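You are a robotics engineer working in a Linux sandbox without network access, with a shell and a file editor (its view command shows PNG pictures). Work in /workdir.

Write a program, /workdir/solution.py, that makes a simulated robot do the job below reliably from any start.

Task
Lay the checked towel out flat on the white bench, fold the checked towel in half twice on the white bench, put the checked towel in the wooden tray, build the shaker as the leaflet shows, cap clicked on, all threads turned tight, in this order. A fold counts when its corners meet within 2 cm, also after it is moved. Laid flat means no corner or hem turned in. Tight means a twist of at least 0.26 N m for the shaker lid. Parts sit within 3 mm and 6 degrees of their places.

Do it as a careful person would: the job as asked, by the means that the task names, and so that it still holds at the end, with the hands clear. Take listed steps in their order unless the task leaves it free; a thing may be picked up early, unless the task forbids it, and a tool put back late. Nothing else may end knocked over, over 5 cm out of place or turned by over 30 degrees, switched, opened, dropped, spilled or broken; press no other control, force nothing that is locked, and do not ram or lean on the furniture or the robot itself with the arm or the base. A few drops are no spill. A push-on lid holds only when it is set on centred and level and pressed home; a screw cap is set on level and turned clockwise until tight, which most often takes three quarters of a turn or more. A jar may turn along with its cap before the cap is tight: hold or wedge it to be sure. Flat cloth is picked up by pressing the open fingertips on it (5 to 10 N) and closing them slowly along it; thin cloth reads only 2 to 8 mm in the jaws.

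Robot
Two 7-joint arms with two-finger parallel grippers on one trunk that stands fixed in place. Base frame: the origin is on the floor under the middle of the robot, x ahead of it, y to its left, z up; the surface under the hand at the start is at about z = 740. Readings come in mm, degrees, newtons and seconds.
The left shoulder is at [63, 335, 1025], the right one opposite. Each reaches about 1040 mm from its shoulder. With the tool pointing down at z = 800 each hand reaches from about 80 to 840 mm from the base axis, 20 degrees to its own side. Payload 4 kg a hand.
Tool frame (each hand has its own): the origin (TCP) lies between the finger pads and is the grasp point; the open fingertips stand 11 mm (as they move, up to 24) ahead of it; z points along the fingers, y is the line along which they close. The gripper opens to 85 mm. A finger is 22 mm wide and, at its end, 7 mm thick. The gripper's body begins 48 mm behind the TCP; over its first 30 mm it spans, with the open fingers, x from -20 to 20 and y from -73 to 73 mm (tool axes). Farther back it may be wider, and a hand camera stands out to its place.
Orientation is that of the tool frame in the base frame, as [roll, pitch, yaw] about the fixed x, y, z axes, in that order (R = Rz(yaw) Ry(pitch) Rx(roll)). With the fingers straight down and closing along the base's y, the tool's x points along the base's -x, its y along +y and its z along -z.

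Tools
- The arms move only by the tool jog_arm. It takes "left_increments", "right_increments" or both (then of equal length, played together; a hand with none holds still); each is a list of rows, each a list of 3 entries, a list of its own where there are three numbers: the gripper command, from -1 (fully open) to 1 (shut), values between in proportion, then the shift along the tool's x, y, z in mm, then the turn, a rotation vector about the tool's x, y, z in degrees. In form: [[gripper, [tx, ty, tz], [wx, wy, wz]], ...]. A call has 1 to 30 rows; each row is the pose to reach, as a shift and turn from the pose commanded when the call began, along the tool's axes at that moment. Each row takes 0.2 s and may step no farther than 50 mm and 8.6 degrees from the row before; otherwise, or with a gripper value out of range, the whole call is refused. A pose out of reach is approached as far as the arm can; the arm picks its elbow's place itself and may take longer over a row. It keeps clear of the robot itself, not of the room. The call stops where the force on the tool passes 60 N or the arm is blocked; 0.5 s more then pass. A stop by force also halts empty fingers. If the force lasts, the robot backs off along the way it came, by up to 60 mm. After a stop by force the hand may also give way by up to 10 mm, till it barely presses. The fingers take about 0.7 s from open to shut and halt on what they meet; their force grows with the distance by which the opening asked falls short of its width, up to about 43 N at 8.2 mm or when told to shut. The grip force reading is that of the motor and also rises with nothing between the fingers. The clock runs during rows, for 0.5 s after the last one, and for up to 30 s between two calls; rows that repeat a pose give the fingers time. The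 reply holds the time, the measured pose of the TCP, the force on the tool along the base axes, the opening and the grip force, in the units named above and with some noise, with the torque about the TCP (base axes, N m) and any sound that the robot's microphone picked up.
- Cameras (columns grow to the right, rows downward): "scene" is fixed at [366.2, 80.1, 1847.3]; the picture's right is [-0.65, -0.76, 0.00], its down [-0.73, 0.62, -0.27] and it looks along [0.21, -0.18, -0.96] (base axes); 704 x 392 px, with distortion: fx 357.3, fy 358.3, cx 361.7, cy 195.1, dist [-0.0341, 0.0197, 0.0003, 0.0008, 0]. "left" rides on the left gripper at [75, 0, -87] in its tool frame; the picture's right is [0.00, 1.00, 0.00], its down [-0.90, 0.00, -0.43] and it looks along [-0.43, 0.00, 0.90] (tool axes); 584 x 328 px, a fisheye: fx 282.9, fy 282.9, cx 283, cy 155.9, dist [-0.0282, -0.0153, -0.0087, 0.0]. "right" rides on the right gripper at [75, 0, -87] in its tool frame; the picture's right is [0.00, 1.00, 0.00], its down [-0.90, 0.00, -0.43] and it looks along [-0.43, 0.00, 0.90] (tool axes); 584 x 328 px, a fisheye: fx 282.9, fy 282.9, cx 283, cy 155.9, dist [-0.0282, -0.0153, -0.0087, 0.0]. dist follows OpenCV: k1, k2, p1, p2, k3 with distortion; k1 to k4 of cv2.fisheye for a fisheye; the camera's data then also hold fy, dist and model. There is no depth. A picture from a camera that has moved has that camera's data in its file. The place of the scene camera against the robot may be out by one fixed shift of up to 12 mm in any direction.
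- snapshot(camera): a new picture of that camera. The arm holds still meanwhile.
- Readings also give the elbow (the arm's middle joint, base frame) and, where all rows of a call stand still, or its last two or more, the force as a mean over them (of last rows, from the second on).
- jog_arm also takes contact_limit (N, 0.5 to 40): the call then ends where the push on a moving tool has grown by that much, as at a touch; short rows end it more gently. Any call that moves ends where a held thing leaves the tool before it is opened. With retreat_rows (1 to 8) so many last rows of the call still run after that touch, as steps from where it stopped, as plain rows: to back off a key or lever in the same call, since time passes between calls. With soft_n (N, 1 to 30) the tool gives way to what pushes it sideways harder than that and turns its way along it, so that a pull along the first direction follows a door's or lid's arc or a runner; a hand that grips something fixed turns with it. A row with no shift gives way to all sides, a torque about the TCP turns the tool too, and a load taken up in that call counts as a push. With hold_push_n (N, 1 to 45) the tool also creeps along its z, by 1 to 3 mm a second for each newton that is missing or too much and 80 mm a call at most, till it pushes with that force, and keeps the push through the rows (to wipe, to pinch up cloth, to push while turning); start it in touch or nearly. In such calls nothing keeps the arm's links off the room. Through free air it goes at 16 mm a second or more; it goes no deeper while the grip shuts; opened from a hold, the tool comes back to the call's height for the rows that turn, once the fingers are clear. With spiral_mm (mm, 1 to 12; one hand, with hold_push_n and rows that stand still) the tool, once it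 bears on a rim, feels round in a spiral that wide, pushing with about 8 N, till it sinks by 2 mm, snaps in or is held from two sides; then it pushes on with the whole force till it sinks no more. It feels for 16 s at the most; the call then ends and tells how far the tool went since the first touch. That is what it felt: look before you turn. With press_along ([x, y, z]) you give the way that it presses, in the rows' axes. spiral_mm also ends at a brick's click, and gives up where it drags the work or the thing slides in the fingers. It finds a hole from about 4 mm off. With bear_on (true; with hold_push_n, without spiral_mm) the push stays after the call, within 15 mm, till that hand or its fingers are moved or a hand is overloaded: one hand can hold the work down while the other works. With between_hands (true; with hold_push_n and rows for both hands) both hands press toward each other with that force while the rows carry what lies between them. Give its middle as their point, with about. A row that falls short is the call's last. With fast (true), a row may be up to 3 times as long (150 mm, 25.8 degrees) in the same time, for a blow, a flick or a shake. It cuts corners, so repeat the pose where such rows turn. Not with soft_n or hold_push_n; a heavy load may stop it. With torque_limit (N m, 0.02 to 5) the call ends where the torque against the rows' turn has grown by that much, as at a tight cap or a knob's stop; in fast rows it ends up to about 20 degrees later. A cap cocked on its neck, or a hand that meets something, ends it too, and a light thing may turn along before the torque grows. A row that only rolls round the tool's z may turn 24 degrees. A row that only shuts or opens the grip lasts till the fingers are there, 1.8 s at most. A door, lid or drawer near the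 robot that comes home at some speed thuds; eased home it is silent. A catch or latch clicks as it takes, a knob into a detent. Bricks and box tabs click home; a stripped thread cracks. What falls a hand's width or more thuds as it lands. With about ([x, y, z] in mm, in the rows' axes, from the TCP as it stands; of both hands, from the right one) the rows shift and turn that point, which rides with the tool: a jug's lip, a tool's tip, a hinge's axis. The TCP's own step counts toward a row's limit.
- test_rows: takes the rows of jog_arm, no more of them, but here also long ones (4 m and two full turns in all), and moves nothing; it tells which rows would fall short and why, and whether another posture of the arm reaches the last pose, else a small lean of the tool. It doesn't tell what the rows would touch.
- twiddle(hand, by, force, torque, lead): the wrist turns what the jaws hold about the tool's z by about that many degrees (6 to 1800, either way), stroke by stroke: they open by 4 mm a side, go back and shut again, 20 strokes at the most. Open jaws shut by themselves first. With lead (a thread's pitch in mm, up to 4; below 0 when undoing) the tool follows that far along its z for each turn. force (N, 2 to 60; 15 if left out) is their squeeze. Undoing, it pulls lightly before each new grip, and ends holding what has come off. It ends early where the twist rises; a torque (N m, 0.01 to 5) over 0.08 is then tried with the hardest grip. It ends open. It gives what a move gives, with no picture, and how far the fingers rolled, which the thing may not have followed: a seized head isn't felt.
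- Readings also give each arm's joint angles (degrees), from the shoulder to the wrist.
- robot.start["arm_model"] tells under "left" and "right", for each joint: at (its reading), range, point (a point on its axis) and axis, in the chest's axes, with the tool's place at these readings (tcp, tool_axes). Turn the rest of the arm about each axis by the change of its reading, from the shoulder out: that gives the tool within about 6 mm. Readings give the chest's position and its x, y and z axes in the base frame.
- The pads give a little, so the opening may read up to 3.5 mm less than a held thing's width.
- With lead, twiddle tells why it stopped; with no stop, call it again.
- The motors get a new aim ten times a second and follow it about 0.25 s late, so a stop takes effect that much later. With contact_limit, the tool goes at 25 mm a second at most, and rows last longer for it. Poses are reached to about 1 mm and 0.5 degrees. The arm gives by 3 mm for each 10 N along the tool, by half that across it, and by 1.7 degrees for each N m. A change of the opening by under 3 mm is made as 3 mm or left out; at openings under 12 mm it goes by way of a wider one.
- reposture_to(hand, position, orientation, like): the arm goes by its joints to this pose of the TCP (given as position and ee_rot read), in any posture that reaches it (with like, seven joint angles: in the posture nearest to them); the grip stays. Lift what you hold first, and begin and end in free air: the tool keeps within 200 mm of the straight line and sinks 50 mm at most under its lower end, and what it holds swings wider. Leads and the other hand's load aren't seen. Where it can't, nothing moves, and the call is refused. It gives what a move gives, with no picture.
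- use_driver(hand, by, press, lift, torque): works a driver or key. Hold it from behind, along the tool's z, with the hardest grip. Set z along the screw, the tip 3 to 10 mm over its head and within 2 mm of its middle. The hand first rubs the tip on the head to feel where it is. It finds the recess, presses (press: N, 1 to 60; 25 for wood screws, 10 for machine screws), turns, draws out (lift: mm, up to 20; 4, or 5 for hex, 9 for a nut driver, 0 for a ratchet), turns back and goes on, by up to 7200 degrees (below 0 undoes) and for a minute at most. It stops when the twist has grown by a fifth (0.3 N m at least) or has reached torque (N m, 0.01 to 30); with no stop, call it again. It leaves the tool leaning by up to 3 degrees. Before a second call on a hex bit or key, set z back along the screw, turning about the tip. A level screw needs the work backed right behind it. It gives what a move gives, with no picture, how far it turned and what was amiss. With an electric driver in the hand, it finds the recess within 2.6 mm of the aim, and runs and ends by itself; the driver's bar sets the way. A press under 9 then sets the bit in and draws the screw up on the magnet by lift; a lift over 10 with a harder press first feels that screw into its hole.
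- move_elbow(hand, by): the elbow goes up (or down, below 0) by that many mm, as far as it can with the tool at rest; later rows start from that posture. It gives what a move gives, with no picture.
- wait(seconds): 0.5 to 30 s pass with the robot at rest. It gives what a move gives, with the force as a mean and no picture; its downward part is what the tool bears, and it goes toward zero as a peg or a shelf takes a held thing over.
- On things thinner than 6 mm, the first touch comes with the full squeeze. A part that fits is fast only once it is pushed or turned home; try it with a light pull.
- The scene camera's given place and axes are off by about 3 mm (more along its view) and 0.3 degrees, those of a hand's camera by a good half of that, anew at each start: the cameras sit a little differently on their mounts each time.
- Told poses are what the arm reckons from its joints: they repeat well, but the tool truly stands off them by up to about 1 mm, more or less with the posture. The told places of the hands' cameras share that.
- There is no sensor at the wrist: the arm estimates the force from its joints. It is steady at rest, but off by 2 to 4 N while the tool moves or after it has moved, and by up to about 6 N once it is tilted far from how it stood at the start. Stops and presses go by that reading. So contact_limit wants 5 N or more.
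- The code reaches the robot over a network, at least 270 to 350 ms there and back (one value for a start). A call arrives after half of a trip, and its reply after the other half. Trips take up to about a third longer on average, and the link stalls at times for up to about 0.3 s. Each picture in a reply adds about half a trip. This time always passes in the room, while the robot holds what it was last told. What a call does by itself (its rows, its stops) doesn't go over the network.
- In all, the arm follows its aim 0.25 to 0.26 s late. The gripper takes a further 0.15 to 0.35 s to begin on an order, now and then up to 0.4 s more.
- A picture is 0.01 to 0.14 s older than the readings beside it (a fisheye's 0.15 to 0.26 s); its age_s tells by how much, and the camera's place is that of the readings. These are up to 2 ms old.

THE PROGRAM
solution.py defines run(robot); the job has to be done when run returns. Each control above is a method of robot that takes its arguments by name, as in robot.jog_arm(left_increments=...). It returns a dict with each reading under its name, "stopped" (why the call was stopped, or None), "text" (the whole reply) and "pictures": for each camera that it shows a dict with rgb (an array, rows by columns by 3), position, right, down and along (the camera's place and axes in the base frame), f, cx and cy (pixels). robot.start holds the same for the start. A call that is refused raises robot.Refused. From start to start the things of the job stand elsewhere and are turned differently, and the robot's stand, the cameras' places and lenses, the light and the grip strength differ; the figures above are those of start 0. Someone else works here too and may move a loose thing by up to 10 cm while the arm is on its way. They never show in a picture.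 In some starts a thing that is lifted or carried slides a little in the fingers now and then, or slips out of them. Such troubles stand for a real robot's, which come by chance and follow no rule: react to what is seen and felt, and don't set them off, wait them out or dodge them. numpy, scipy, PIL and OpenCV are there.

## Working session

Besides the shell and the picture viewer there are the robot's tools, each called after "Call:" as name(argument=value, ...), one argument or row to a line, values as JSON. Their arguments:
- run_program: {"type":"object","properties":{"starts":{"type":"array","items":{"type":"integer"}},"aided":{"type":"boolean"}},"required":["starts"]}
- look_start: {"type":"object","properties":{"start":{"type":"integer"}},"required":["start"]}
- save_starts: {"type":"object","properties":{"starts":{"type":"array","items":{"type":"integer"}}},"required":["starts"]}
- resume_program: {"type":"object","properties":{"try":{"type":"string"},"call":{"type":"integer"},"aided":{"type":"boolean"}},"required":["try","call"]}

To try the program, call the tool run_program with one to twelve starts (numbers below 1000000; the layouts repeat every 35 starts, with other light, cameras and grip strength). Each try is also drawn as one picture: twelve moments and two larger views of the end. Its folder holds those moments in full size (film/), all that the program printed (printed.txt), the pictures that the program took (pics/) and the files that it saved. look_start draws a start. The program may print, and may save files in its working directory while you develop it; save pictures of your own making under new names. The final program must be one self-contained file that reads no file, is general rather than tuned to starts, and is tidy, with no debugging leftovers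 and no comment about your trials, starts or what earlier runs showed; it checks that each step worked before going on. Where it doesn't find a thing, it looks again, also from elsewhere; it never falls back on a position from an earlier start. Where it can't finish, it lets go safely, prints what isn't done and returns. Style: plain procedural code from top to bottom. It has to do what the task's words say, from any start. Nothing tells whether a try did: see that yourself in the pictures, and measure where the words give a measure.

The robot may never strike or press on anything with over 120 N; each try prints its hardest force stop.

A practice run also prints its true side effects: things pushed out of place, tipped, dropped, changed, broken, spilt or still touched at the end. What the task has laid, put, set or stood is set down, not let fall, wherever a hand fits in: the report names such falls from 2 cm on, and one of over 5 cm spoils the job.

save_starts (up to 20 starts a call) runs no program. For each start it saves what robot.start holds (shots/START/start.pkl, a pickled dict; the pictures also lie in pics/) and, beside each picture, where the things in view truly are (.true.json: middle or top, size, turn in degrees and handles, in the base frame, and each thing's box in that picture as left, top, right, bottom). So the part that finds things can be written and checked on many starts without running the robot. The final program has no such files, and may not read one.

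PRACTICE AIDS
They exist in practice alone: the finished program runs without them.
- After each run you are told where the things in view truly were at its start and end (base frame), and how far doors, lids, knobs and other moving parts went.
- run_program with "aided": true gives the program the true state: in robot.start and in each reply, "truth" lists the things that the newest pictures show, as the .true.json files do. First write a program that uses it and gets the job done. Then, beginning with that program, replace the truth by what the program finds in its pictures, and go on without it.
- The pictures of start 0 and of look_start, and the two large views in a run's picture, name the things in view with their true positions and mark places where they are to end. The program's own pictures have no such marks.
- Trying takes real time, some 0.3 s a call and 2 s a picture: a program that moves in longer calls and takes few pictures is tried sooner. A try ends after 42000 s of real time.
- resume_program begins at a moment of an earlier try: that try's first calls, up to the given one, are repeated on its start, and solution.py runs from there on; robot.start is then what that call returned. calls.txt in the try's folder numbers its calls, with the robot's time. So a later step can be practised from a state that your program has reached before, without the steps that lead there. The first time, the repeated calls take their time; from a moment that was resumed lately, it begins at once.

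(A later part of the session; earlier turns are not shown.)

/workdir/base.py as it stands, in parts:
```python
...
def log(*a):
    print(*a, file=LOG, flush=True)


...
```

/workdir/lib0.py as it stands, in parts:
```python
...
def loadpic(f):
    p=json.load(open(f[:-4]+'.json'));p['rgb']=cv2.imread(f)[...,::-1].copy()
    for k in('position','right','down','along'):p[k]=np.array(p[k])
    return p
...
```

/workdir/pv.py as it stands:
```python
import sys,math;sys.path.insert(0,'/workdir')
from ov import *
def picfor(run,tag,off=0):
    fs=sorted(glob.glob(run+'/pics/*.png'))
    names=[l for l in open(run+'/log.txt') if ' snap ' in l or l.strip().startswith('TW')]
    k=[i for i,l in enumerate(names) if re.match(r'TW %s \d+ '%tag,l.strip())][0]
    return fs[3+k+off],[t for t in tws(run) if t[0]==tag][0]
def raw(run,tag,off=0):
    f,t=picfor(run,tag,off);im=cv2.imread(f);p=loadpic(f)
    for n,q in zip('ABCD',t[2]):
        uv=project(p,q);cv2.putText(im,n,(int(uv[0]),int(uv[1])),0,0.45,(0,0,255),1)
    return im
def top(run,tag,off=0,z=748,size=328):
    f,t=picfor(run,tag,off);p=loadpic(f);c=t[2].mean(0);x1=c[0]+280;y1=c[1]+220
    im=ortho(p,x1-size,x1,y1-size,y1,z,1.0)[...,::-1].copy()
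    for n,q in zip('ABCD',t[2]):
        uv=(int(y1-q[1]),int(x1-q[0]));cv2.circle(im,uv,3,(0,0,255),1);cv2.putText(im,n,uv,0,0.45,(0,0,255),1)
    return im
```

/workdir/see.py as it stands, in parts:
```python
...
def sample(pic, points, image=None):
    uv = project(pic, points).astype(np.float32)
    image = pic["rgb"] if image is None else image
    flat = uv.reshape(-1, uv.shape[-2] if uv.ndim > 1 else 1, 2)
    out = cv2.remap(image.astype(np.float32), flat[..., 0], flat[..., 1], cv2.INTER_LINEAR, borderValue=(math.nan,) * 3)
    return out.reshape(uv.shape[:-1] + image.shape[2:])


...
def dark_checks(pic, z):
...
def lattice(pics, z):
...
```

View /tmp/a.png

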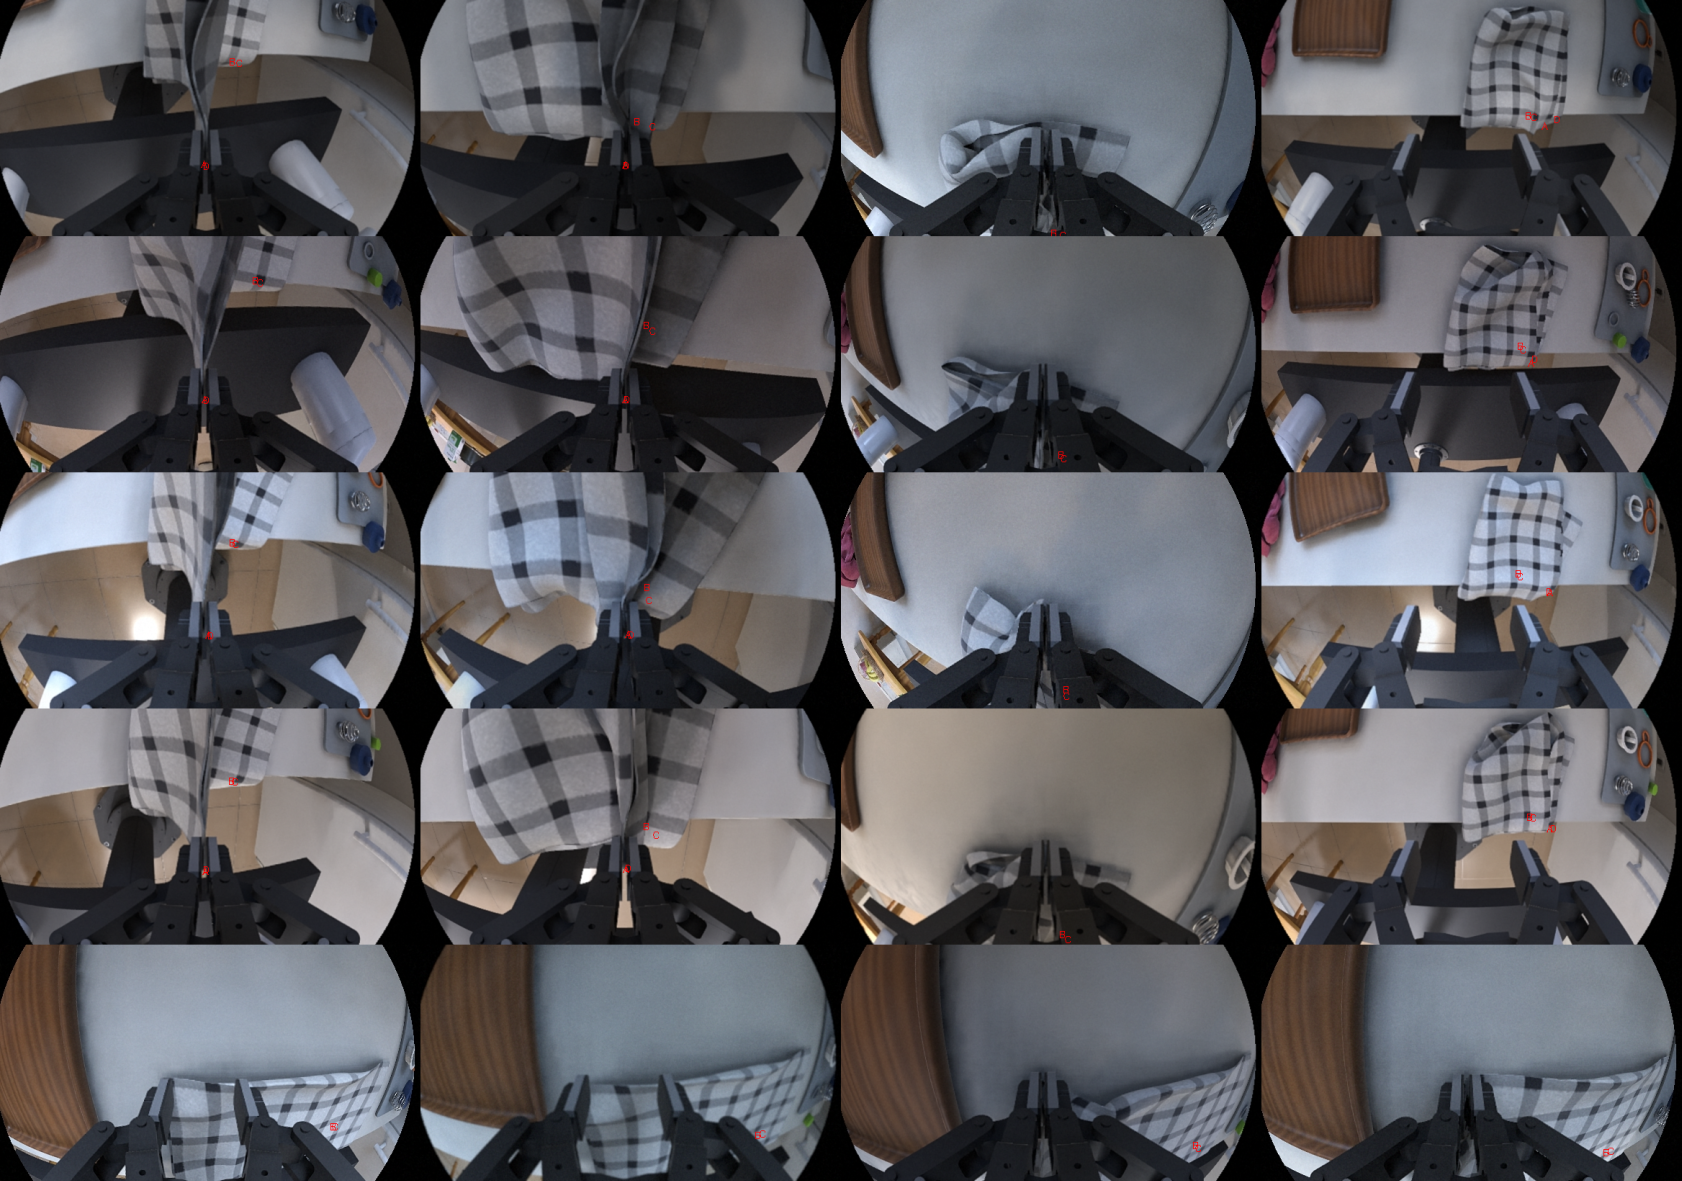

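```bash
cd /workdir
python - <<'E'
import re,json,glob,numpy as np,itertools
for run in sorted(glob.glob('runs/020_*'))+sorted(glob.glob('runs/022_*')):
    print(run[5:],end=': ')
    on=0
    for l in open(run+'/log.txt'):
        m=re.match(r'\s+TW (.*) (\d+) (\[\[.*\]\]) (\S+) (\S+)',l)
        if m:
            if on:
                T=np.array(json.loads(m[3]));mx=max(np.linalg.norm(a-b) for a,b in itertools.combinations(T,2))
                print(m[1],'%d'%mx,(' '.join(','.join(map(str,(T[i]-T[2]))) for i in (0,1,3)) if mx<70 else ''),end=' | ')
            if m[1]=='f1': on=1
        elif on and 'NIP' in l: print('[',' '.join(re.findall(r'\d+\.\d',l)[::2]),']',end=' ')
    print()
E
```

```text
020_start0: [ 7.6 ] f2 pinched 302  | f2 up 55 2,50,-8 1,11,-1 7,55,3 | f2 60 -7,52,0 -2,15,0 25,55,0 | [ 4.0 ] sq pinched 64 -15,62,0 -8,19,0 18,62,0 | sq up 43 4,-3,-1 -7,-9,9 14,29,8 | f3 37 2,-5,-6 11,-13,7 12,22,-6 | [ 4.0 ] t pinched 35 0,-5,-6 11,-11,8 11,22,-6 | t up 64 2,-10,-4 -10,-13,6 14,41,-20 | stowed 61 4,-9,-4 13,-11,10 -24,36,-4 | 
020_start1: [ 2.1 ] f2 pinched 319  | f2 up 251  | f2 213  | [ 2.1 ] sq pinched 211  | sq up 166  | f3 162  | [ 2.4 ] t pinched 165  | t up 160  | stowed 163  | 
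020_start11: [ 1.5 2.5 ] f2 pinched 295  | f2 up 228  | f2 237  | [ 6.5 ] sq pinched 236  | sq up 161  | f3 207  | [ 4.5 ] t pinched 193  | t up 223  | stowed 258  | 
020_start12: [ 1.9 14.1 ] f2 pinched 275  | f2 up 199  | f2 216  | [ 2.3 ] sq pinched 199  | sq up 197  | f3 151  | [ 3.0 ] t pinched 168  | t up 178  | stowed 134  | 
020_start16: [ 3.2 2.4 ] f2 pinched 273  | f2 up 176  | f2 197  | [ 5.1 ] sq pinched 202  | sq up 204  | f3 214  | [ 4.5 ] t pinched 218  | t up 175  | stowed 193  | 
020_start2: 
020_start20: [ 6.4 ] f2 pinched 291  | f2 up 56 -5,38,-7 4,0,-2 0,56,4 | f2 85  | [ 4.1 ] sq pinched 79  | sq up 77  | f3 80  | [ 2.0 ] t pinched 80  | t up 137  | stowed 197  | 
020_start24: [ 2.5 ] f2 pinched 314  | f2 up 144  | f2 112  | [ 2.0 ] sq pinched 112  | sq up 184  | f3 246  | [ 2.0 ] t pinched 249  | t up 199  | stowed 105  | 
020_start27: [ 6.7 ] f2 pinched 288  | f2 up 19 -6,2,-6 12,10,-3 -4,14,-1 | f2 34 -18,26,1 10,6,-1 -3,28,-1 | [ 3.5 ] sq pinched 35 -18,28,2 9,5,0 -3,30,0 | sq up 165  | f3 111  | [ 3.5 ] t pinched 114  | t up 161  | stowed 145  | 
020_start5: [ 2.0 ] f2 pinched 333  | f2 up 239  | f2 190  | [ 9.5 ] sq pinched 183  | sq up 174  | f3 192  | [ 3.1 ] t pinched 197  | t up 111  | stowed 209  | 
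020_start7: [ 1.5 2.1 ] f2 pinched 292  | f2 up 287  | f2 242  | [ 4.4 ] sq pinched 244  | sq up 127  | f3 171  | [ 3.6 ] t pinched 185  | t up 172  | stowed 185  | 
020_start9: [ 0.0 ] [ 0.0 ] 
022_start0: [ 2.1 2.1 ] f2 pinched 318  | f2 up 293  | f2 half 236  | f2 shut 73  | f2 laid 66 25,62,2 -2,8,0 25,34,2 | f2 67 24,63,2 -1,8,0 25,35,2 | [ 2.1 ] t pinched 58 17,56,2 7,5,1 18,28,2 | [ 2.1 ] t pinched 56 14,55,0 9,5,1 16,28,1 | LOST 56 14,55,0 9,5,1 16,28,1 | 
022_start1: [ 2.1 2.1 ] f2 pinched 322  | f2 up 315  | f2 half 234  | f2 shut 66 25,35,-22 -29,-4,-18 25,24,-13 | f2 laid 93  | f2 72  | [ 6.3 ] t pinched 72  | t up 62 -44,-25,-37 -11,-23,1 -40,-30,-35 | stowed 197  | 
022_start11: [ 2.0 2.0 ] f2 pinched 331  | f2 up 321  | f2 half 262  | f2 shut 154  | f2 laid 118  | f2 116  | [ 2.0 ] t pinched 118  | [ 2.0 ] t pinched 117  | LOST 117  | 
022_start2: [ 2.1 2.1 ] f2 pinched 320  | f2 up 311  | f2 half 231  | f2 shut 63 20,60,8 -25,19,-1 11,43,13 | f2 laid 122  | f2 103  | [ 2.1 ] t pinched 101  | [ 2.1 ] t pinched 98  | LOST 99  | 
022_start20: [ 2.0 2.0 ] f2 pinched 321  | f2 up 295  | f2 half 210  | f2 shut 65 31,57,7 -20,23,1 6,41,13 | f2 laid 115  | f2 101  | [ 0.0 ] t pinched 101  | [ 0.0 ] t pinched 101  | LOST 101  | 
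022_start24: [ 2.0 10.9 ] f2 pinched 322  | f2 up 302  | f2 half 243  | f2 shut 66 30,15,-22 -16,-33,-29 11,-1,-15 | f2 laid 97  | f2 93  | [ 4.8 ] t pinched 80  | t up 105  | stowed 98  | 
022_start27: [ 1.9 1.9 ] f2 pinched 329  | f2 up 312  | f2 half 276  | f2 shut 148  | f2 laid 118  | f2 120  | [ 3.2 ] t pinched 123  | [ 3.2 ] t pinched 123  | LOST 124  | 
022_start5: [ 2.4 2.0 ] f2 pinched 353  | f2 up 325  | f2 half 204  | f2 shut 81  | f2 laid 161  | f2 148  | [ 3.1 ] t pinched 145  | [ 3.7 ] t pinched 139  | t up 101  | stowed 103  | 
022_start7: [ 2.1 2.1 ] f2 pinched 320  | f2 up 301  | f2 half 222  | f2 shut 49 9,49,1 -27,28,3 -7,40,14 | f2 laid 91  | f2 89  | [ 2.1 ] t pinched 58 -9,34,-19 -24,-23,-19 -11,32,-18 | [ 2.1 ] t pinched 54 -9,28,-7 -24,-24,-4 -11,27,-6 | LOST 56 -9,29,-6 -25,-25,-6 -10,27,-5 | 
022_start9: [ 2.0 2.0 ] f2 pinched 331  | f2 up 307  | f2 half 263  | f2 shut 153  | f2 laid 124  | f2 122  | [ 3.1 ] t pinched 116  | [ 2.0 ] t pinched 102  | LOST 101  | 
```

```bash
cd /workdir; cat t16.py | sed -n 15,111p
```

```text
    play({h: [top[h]] * 3 + [at(h, g) for g in np.linspace(g0, 13, int((g0 - 13) / 6) + 1)[1:]] for h in spots}, hold_push_n=f, press_along=along)
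    clamp(list(spots))
    log('   NIP scoop', [(gap(h), S["last"][h + "_finger_force"]) for h in spots])


def rod():
    c = (S['pics'][0]['position'] + S['pics'][1]['position'])[:2] / 2
    p, u, width = far_edge(*towel_mask(S['pics'], c, 752))
    log('   >> far edge', p, u, width)
    return p, u, np.array([-u[1], u[0]])


def fold2(o, v, edge):
    p, u, w = rod()
    p = np.array([p[0], o[1] - 315]); u, w = np.eye(2)
    th = 30; sh = v['sh']; yaw = yaw_for(u, 90); base = np.r_[u, 0] * -th
    glide({'left': (pos('left') + [0, 70, 0], rot('left'))})
    scoop({'left': (p + w * (78 - sh), yaw, base), 'right': (p - w * (78 + sh), yaw, base)}, -u, v['in1'] + 26, v['in1'], 3)
    tw('f2 pinched', 'scene')
    if min(gap('left'), gap('right')) < 0.5: raise RuntimeError('no rod')
    y = o[1] - 290; x = max(400, o[0] - 250); z = 985
    a, b = 78 - sh, 78 + sh
    def pose(t, turn, pitch=0):
        r = rotv([0, pitch, 0]) @ rotz(turn) @ rotv([-th, 0, 0]) @ down(90)
        return np.array(t, float) - 24 * r[:, 2], r, 0
    glide({'left': pose([x, y + 55, z], 0)[:2], 'right': pose([x, y + 55 - a - b + 3, z], 0)[:2]}, 0)
    snap('left'); tw('f2 up', 'scene')
    paths = {'left': [], 'right': []}
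    for s in np.arange(1, 29) / 28:
        lt = np.array([x + 11 * s, y + 55 * (1 - s), z])
        paths['left'].append(pose(lt, 0))
        paths['right'].append(pose(lt - [0, a, 0] + rotz(-180 * s) @ [0, -(b - 3) + (2 * sh - 3) * s, 0] - [22 * s, 0, 0], -180 * s))
    play({h: pa[:14] for h, pa in paths.items()}); tw('f2 half', 'scene')
    play({h: pa[14:] for h, pa in paths.items()}); snap('left'); tw('f2 shut', 'scene')
    log('   >> tips', tip('left') - tip('right'))
    def pair(x, z, pitch=0):
        n = rotv([0, pitch, 0]) @ [11, 0, 0]
        return {'left': pose(np.array([x, y, z]) + n, 0, pitch), 'right': pose(np.array([x, y, z]) - n, -180, pitch)}
    def follow(knots, n):
        k = np.array(knots, float); d = np.r_[0, np.cumsum(np.linalg.norm(np.diff(k[:, :2], axis=0), axis=1))]
        ps = [pair(*[np.interp(s, d, k[:, i]) for i in range(3)]) for s in np.linspace(0, d[-1], n + 1)[1:]]
        play({h: [q[h] for q in ps] for h in H})
    end = min(edge + 50 + 196, 590)
    if v['drag']:
        follow([(x, z, 0), (edge - 35, z, 0), (edge - 15, 915, 0)], 12)
        follow([(edge - 15, 915, 0), (end, 766, 20)], 16)
    else:
        follow([(x, z, 0), (edge + 5, 965, 0)], 7)
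        follow([(edge + 5, 965, 0), (edge + 65, 925, 0), (edge + 130, 880, 5), (end, 766, 20)], 18)
    snap('left'); tw('f2 laid', 'scene')
    pl, rl, pr, rr = pos('left'), rot('left'), pos('right'), rot('right')
    play({'left': [(pl, rl, 9)] * 2 + line(pl, rl, pl - rl[:, 2] * 90, rl, 9, n=5)})
    pr2 = pr + [v['fw'], 0, -6]
    play({'right': line(pr, rr, pr2, rr, 0, n=3) + [(pr2, rr, 16)] * 2 + line(pr2, rr, pr2 - rr[:, 2] * 90, rr, 16, n=5)})
    glide({h: (pos(h) + [-30, 70 * s, 100], rot(h)) for h, s in zip(H, (1, -1))})
    move('right', np.r_[o + [-200, -480], 1050])
    look1(np.array([end - 30, y]), 'f2')


def look1(c, tag):
    r = rotv([25, 0, 0]) @ down(90)
    glide({'left': (np.r_[c - [0, 30], 1000], r)}, 85)
    tw(tag, 'left')
    S['pics'] = [S['shot']['pictures']['left']] * 2


def stow(o, v, edge):
    t = tru('linen tray', S['robot'].start) or tru('linen tray', S['shot'])
    p, u, w = rod()
    for k in range(2):
        scoop({'left': (p, yaw_for(u, 90), Z0)}, -u, v['in2'] + 30 + 10 * k, v['in2'] + 6 * k, 8)
        tw('t pinched', 'left')
        if gap('left') > 3.3: break
        let_go(['left'], 40, 60)
    d = heading(t['yaw'] + 90)[:2]; tc = np.array(t['top'][:2])
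    sweep({'left': straight(np.r_[tip('left')[:2] - [40, 0], 1000])}, 10, {'left': 90}, {'left': Z0})
    tw('t up', 'scene')
    sweep({'left': straight(np.r_[tc - d * 215, 985])}, 14, {'left': t['yaw'] + 180})
    sweep({'left': straight(np.r_[tc - d * 160, 935])}, 4)
    sweep({'left': straight(np.r_[tc - d * 90, 915])}, 4)
    sweep({'left': trail(np.r_[tc + d * 92, 764], 1.0)}, 14, bases={'left': np.r_[-d[1], d[0], 0] * 20})
    play({'left': [(pos('left'), rot('left'), 26)] * 3 + line(pos('left'), rot('left'), pos('left') + [10, 0, 50], rot('left'), 26, n=4)})
    move('left', np.r_[tc - [80, 0], 1000], rotv([25, 0, 0]) @ down(90), 85)
    log('   >> tray', t['top'], t['yaw'])
    tw('stowed', 'left')


def main(robot):
    V = lambda hem, un, sh, in1, drag, fw, in2: dict(hem=hem, un=un, sh=sh, in1=in1, drag=drag, fw=fw, in2=in2)
    v = {0: V((22, 38), 12, 0, 34, 1, 20, 38), 1: V((20, 46), 12, 6, 34, 0, 20, 38), 2: V((24, 42), 12, 0, 28, 0, 20, 32), 9: V((22, 38), 0, 6, 28, 1, 20, 38),
         24: V((20, 46), 0, 0, 34, 0, 10, 44), 20: V((24, 42), 18, 12, 34, 0, 20, 38), 27: V((16, 44), 0, 0, 40, 1, 10, 32), 5: V((16, 44), 12, 6, 34, 0, 20, 44),
         7: V((26, 46), 18, 0, 34, 0, 20, 38), 11: V((22, 38), 18, 6, 40, 1, 20, 38)}[which(robot)]
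    o = np.array(tru('white bench')['top'][:2])
    T, edge = unfold(o, v)
    T = fold1(o, v, T, edge)
    fold2(o, v, edge)
    stow(o, v, edge)
```

```bash
cd /workdir; python - <<'E'
import re,json,glob,numpy as np,itertools
for run in sorted(glob.glob('runs/024_*'))+sorted(glob.glob('runs/025_*')):
    D={};g=''
    for l in open(run+'/log.txt'):
        m=re.match(r'\s+TW (.*) (\d+) (\[\[.*\]\]) (\S+) (\S+)',l)
        if m: D[m[1]]=np.array(json.loads(m[3]))
        if 'NIP scoop' in l: g=l.split()[2]
    if 'stowed' in D:
        f=lambda T:' '.join('%4d,%4d'%tuple((T[i]-T[2])[:2]) for i in (0,1,3))
        print(run[5:].ljust(12),g.rjust(4),'|'.join(f(D[k]) for k in('f2','t pinched','t half','stowed')))
E
```

```text
024_start0    3.6    2,  61   -1,   8   -5,  -9|  -2,  80   -1,   8   -5,  -7|   6,  58    0,   8   -5,  -5| -24,  24    1,   2   -4,  -5
024_start1    2.1   -5,  -7   -1,   8  -13,  -9| -11,  23   -1,   8  -11,  -5|  33, -85   -1,   5    4, -90| 158, -34   10,   5  121, -39
024_start11   2.8   22,   5   -3,   3    6,   0|  15,  73   -3,   1   15,  16|  18,  57   -3,   2   16,  19|   7,  83   -2,  -3    7,  27
024_start12   3.4  -13, -20   -1,   7   -8, -32| -18, -11   -1,   7   -6, -34|  -9,  12    1,   4  -17, -18|  -2,   6   -1,  -2   -3, -11
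024_start17   3.3    1,  -1    0,   6   -5,  -4|  -7,   7    0,   6   -6,  -3|  -7,  10    1,   5   -7,  -2| -11,   6    1,   3   -5,  -3
024_start20   2.0    7,  10    1,  12    2,   2|  21,  10    3,  13    5, -12|  72, -25   -5,  28   21, -89| 143,  32   -1,  35  101, -65
024_start24   3.9   -4,  -1   -1,   7   -3,  -7| -12,  27    0,   7   -1,  -7|   1,  52    2,   7   -3,  -4|  -9,  47    3,  -4   -1,  -3
024_start27   5.1    0,  57    0,   6    6,  46|  -3,  74   -1,   7    1,  49|  26,  43    2,   6   24,  33| -10,  87    2,   1   -8,  -2
024_start5    2.0  -15,   9  -18,  12  -16, -12| -16,   7  -19,  13  -16, -15| -18,  -4  -17,  18  -13, -22|  -3, -58  -17,  18   -2, -45
024_start7    2.1    1,  -2   -2,   7   -5, -35|  -1,  -2   -2,   6   -5, -35|  -1,  -1    0,   4  -21, -32|  -3,   7    0,   0  -16, -34
024_start9    2.0  -10,  -4   -2,   6   -4, -31|  -9,  -4   -2,   5   -2, -32| -12,   7    0,   6  -12, -31| -16,  10    1,  -2   -8, -30
025_start0    2.1   91, 161    7,  12   88, 144| 106, 142    8,  12   94, 140|  87, 148   11, -12  177, 204|  66,  -3   22,-111  161, 241
025_start11   2.8   -1, -39    2,   2   -7, -60|   0, -44    1,   1   -1, -63|  43, -62   -1,   0   38, -78|  41, -37   -1,  -5   38, -55
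025_start14   3.2    1, -26    5,  11    1, -44|   4, -20    2,  11   11, -44|  45, -13    2,  14   55, -36|  37,   1    0,   9   57, -22
025_start2    2.5    9, -14    2,   9    1, -26|  13, -13    0,   9    5, -27|  52, -22    3,  12   40, -34|  50,   2    1,   8   47, -21
025_start20   2.0   -3,  -6    6,   6    0, -12|  -2,  -2    5,   6    3, -11|  27,  -7    1,   6   28, -18|  26,  10    0,   2   30,  -9
025_start24  12.9   -4, -16    5,  14    4, -43|   4, -17    5,  13    6, -44|  18, -19    2,  12   16, -49|  18,   3    0,   8   27, -37
025_start27   3.5   -7, -49    5,   5   -9, -48|   2, -42    1,   7    3, -48|  59, -42   -1,   7   61, -47|  51, -17    0,  -4   64, -28
025_start7    2.1    5,  11    1,   7    2, -32|   5,  -1    2,   6    4, -30|  48, -20    6,   8   42, -46|  47,  -4    4,   6   47, -36
```

```bash
cd /workdir; cat > /tmp/v.py <<'E'
import sys;sys.path.insert(0,'/workdir')
from pv import *
import math
exec(open('see.py').read())
rows=[]
for s in (24,20,27,2,7):
    run='runs/025_start%d'%s
    f,t=picfor(run,'f2 dragged');f0,_=picfor(run,'f2 dragged',1)
    P=[loadpic(f),loadpic(f0)]
    L=lattice(P,745)
    x1=t[2][1,0]+270;y1=t[2][1,1]+240
    ims=[]
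    for pic in P:
        im=np.nan_to_num(sample(pic,np.stack(np.meshgrid(x1-np.arange(300),y1-np.arange(300),[745],indexing='ij'),-1)[:,:,0])).astype(np.uint8)[...,::-1].copy()
        for q in t[2][:,:2]: cv2.circle(im,(int(y1-q[1]),int(x1-q[0])),3,(0,0,255),1)
        for q in dark_checks(pic,745): cv2.circle(im,(int(y1-q[1]),int(x1-q[0])),4,(255,0,0),1)
        for q in L.values(): cv2.circle(im,(int(y1-q[1]),int(x1-q[0])),2,(0,255,0),1)
        ims.append(im)
    rows.append(np.vstack(ims))
cv2.imwrite('/tmp/a.png',np.hstack(rows))
E
python /tmp/v.py; sed -n 28,62p t17.py; grep -l "meet" runs/023*/log.txt
```

```text
    RL, RR = p + w * 156, p - w * 156
    nl = A if A[1] > D[1] else D
    nl = np.array([max(A[0], D[0]), nl[1]]); nr = (B + C) / 2
    e = unit(RL - nl); n = np.array([e[1], -e[0]])
    g0, inset = v['sc']
    X = v['far'] == 'X'
    fy = 90 if X else 0
    repose(F, np.r_[RL + [0, -30 if F == 'right' else 0], 950] if F == 'left' else np.r_[p - w * 100, 950], down(fy))
    repose(N, np.r_[nl + [10, 0], 950] if N == 'left' else np.r_[nr + [20, 100], 950], down(0))
    if X:
        scoop({F: (RL - w * 20, yaw_for(u, 90), np.r_[u, 0] * -30)}, -u, 60, 34, {F: 3})
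        scoop({N: (nl + e * v['ni'], yaw_for(n, 0), Z0)}, n, g0, inset, {N: 3})
    else:
        scoop({N: (nl + e * v['ni'], yaw_for(n, 0), Z0), F: (RL - e * v['far'], yaw_for(n, 0), Z0)}, n, g0, inset, {N: 3, F: 4})
    tw('f2 pinched', 'left'); snap('right')
    if min(gap('left'), gap('right')) < 0.5: raise RuntimeError('no grip')
    ends = {N: np.r_[tip(N)[0] + nr[0] - nl[0], nr[1] + 39 - v['over'], 754], F: np.r_[tip(F)[0] + RR[0] - RL[0], RR[1] + (20 if X else 39) - v['over'], 766]}
    arc = lambda to, a, b: (lambda s, t0: (lambda th, m: np.array([m[0] + (m[0] - to[0]) * math.cos(th), m[1] + (m[1] - to[1]) * math.cos(th), m[2] + (m[2] - to[2]) * math.cos(th) + v['h'] * (m[1] - to[1]) * math.sin(th)]))(math.pi * (a + (b - a) * s), to_m[tuple(to)]))
    to_m = {tuple(ends[h]): (ends[h] + tip(h)) / 2 for h in H}
    th = v['lean']
    sweep({h: arc(ends[h], 0, 0.5) for h in H}, 12, {N: 0, F: fy}, {h: Z0 for h in H})
    tw('f2 top', 'scene'); snap(F)
    sweep({h: arc(ends[h], 0.5, 1) for h in H}, 12, {}, {N: (th, 0, 0), F: (20 if X else th, 0, 0)})
    tw('f2 laid', 'left'); snap('right')
    out = np.array([0, -1., 0]); paths = {}
    for h in H:
        P, R = pos(h), rot(h)
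        if X and h == F: paths[h] = [(P, R, 30)] * 6 + line(P, R, P + [0, -10, 70], R, 30, n=4)
        else: paths[h] = [(P, R, 14)] * 2 + line(P, R, P + out * v['wipe'], R, 14, n=4) + line(P + out * v['wipe'], R, P + out * v['wipe'] + [0, 0, 55], R, 14, n=4)
    play(paths)
    c = (RR + nr) / 2 + [0, 78]
    up = {h: pos(h) + [0, 110, 90] for h in H}
    glide({h: (up[h], lean(h, up[h], AIM[h][0])) for h in H})
    if F == 'right':
        move('right', np.r_[up['right'][0], o[1] - 500, 1000], down(0))
runs/023_start12/log.txt
runs/023_start16/log.txt
```

View /tmp/a.png

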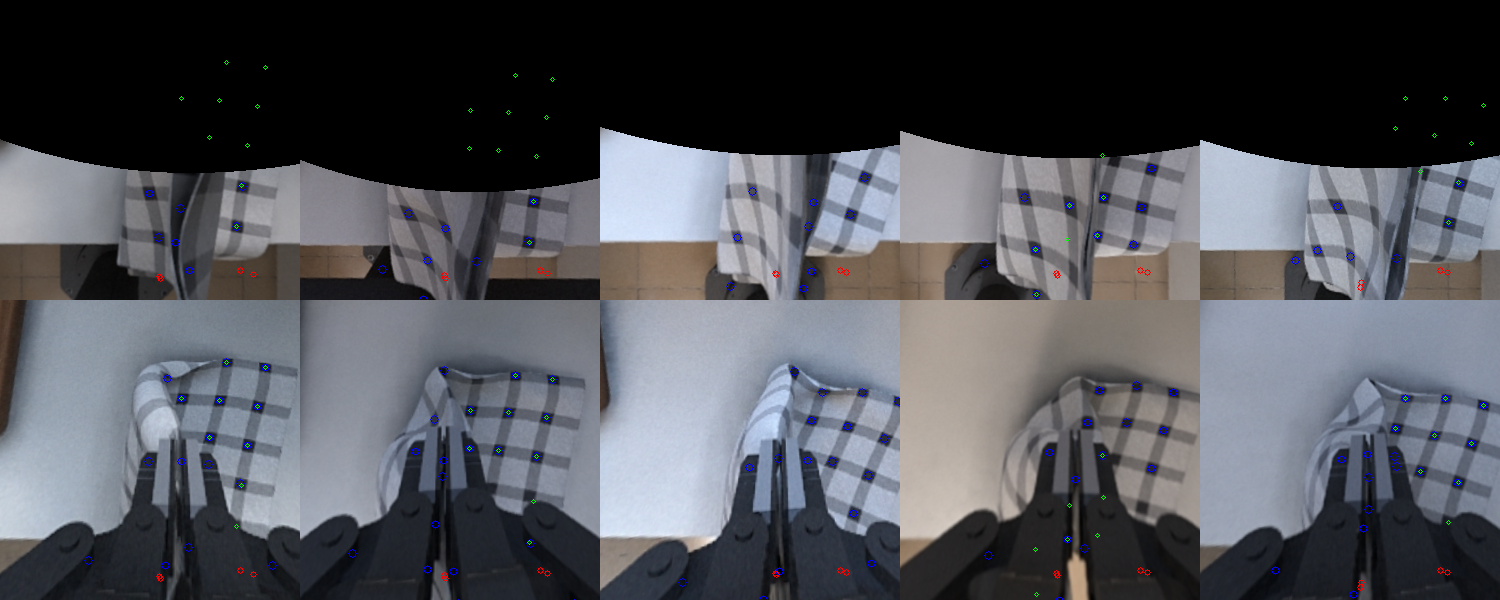

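```bash
cd /workdir; ls; wc -l *.py
```

```text
base.py
c2.py
c3.py
cloth.py
lg.sh
lib0.py
mkwhich.py
mock.py
mont.py
ov.py
pics
pv.py
runs
see.py
shots
sm.py
sm2.py
solution.py
start0
t1.py
t10.py
t11.py
t12.py
t13.py
t14.py
t15.py
t16.py
t17.py
t18.py
t19.py
t2.py
t3.py
t4.py
t5.py
t6.py
t7.py
t8.py
t9.py
tc.py
vt.py
which.py
   170 base.py
   174 c2.py
   192 c3.py
   135 cloth.py
    27 lib0.py
    13 mkwhich.py
    54 mock.py
    14 mont.py
    32 ov.py
    18 pv.py
   125 see.py
    15 sm.py
    15 sm2.py
   676 solution.py
    17 t1.py
   178 t10.py
    78 t11.py
    71 t12.py
    32 t13.py
    89 t14.py
    39 t15.py
   111 t16.py
   107 t17.py
   154 t18.py
   167 t19.py
    27 t2.py
    43 t3.py
    33 t4.py
    15 t5.py
    42 t6.py
   159 t7.py
   134 t8.py
   134 t9.py
   128 tc.py
     8 vt.py
    22 which.py
  3448 total
```

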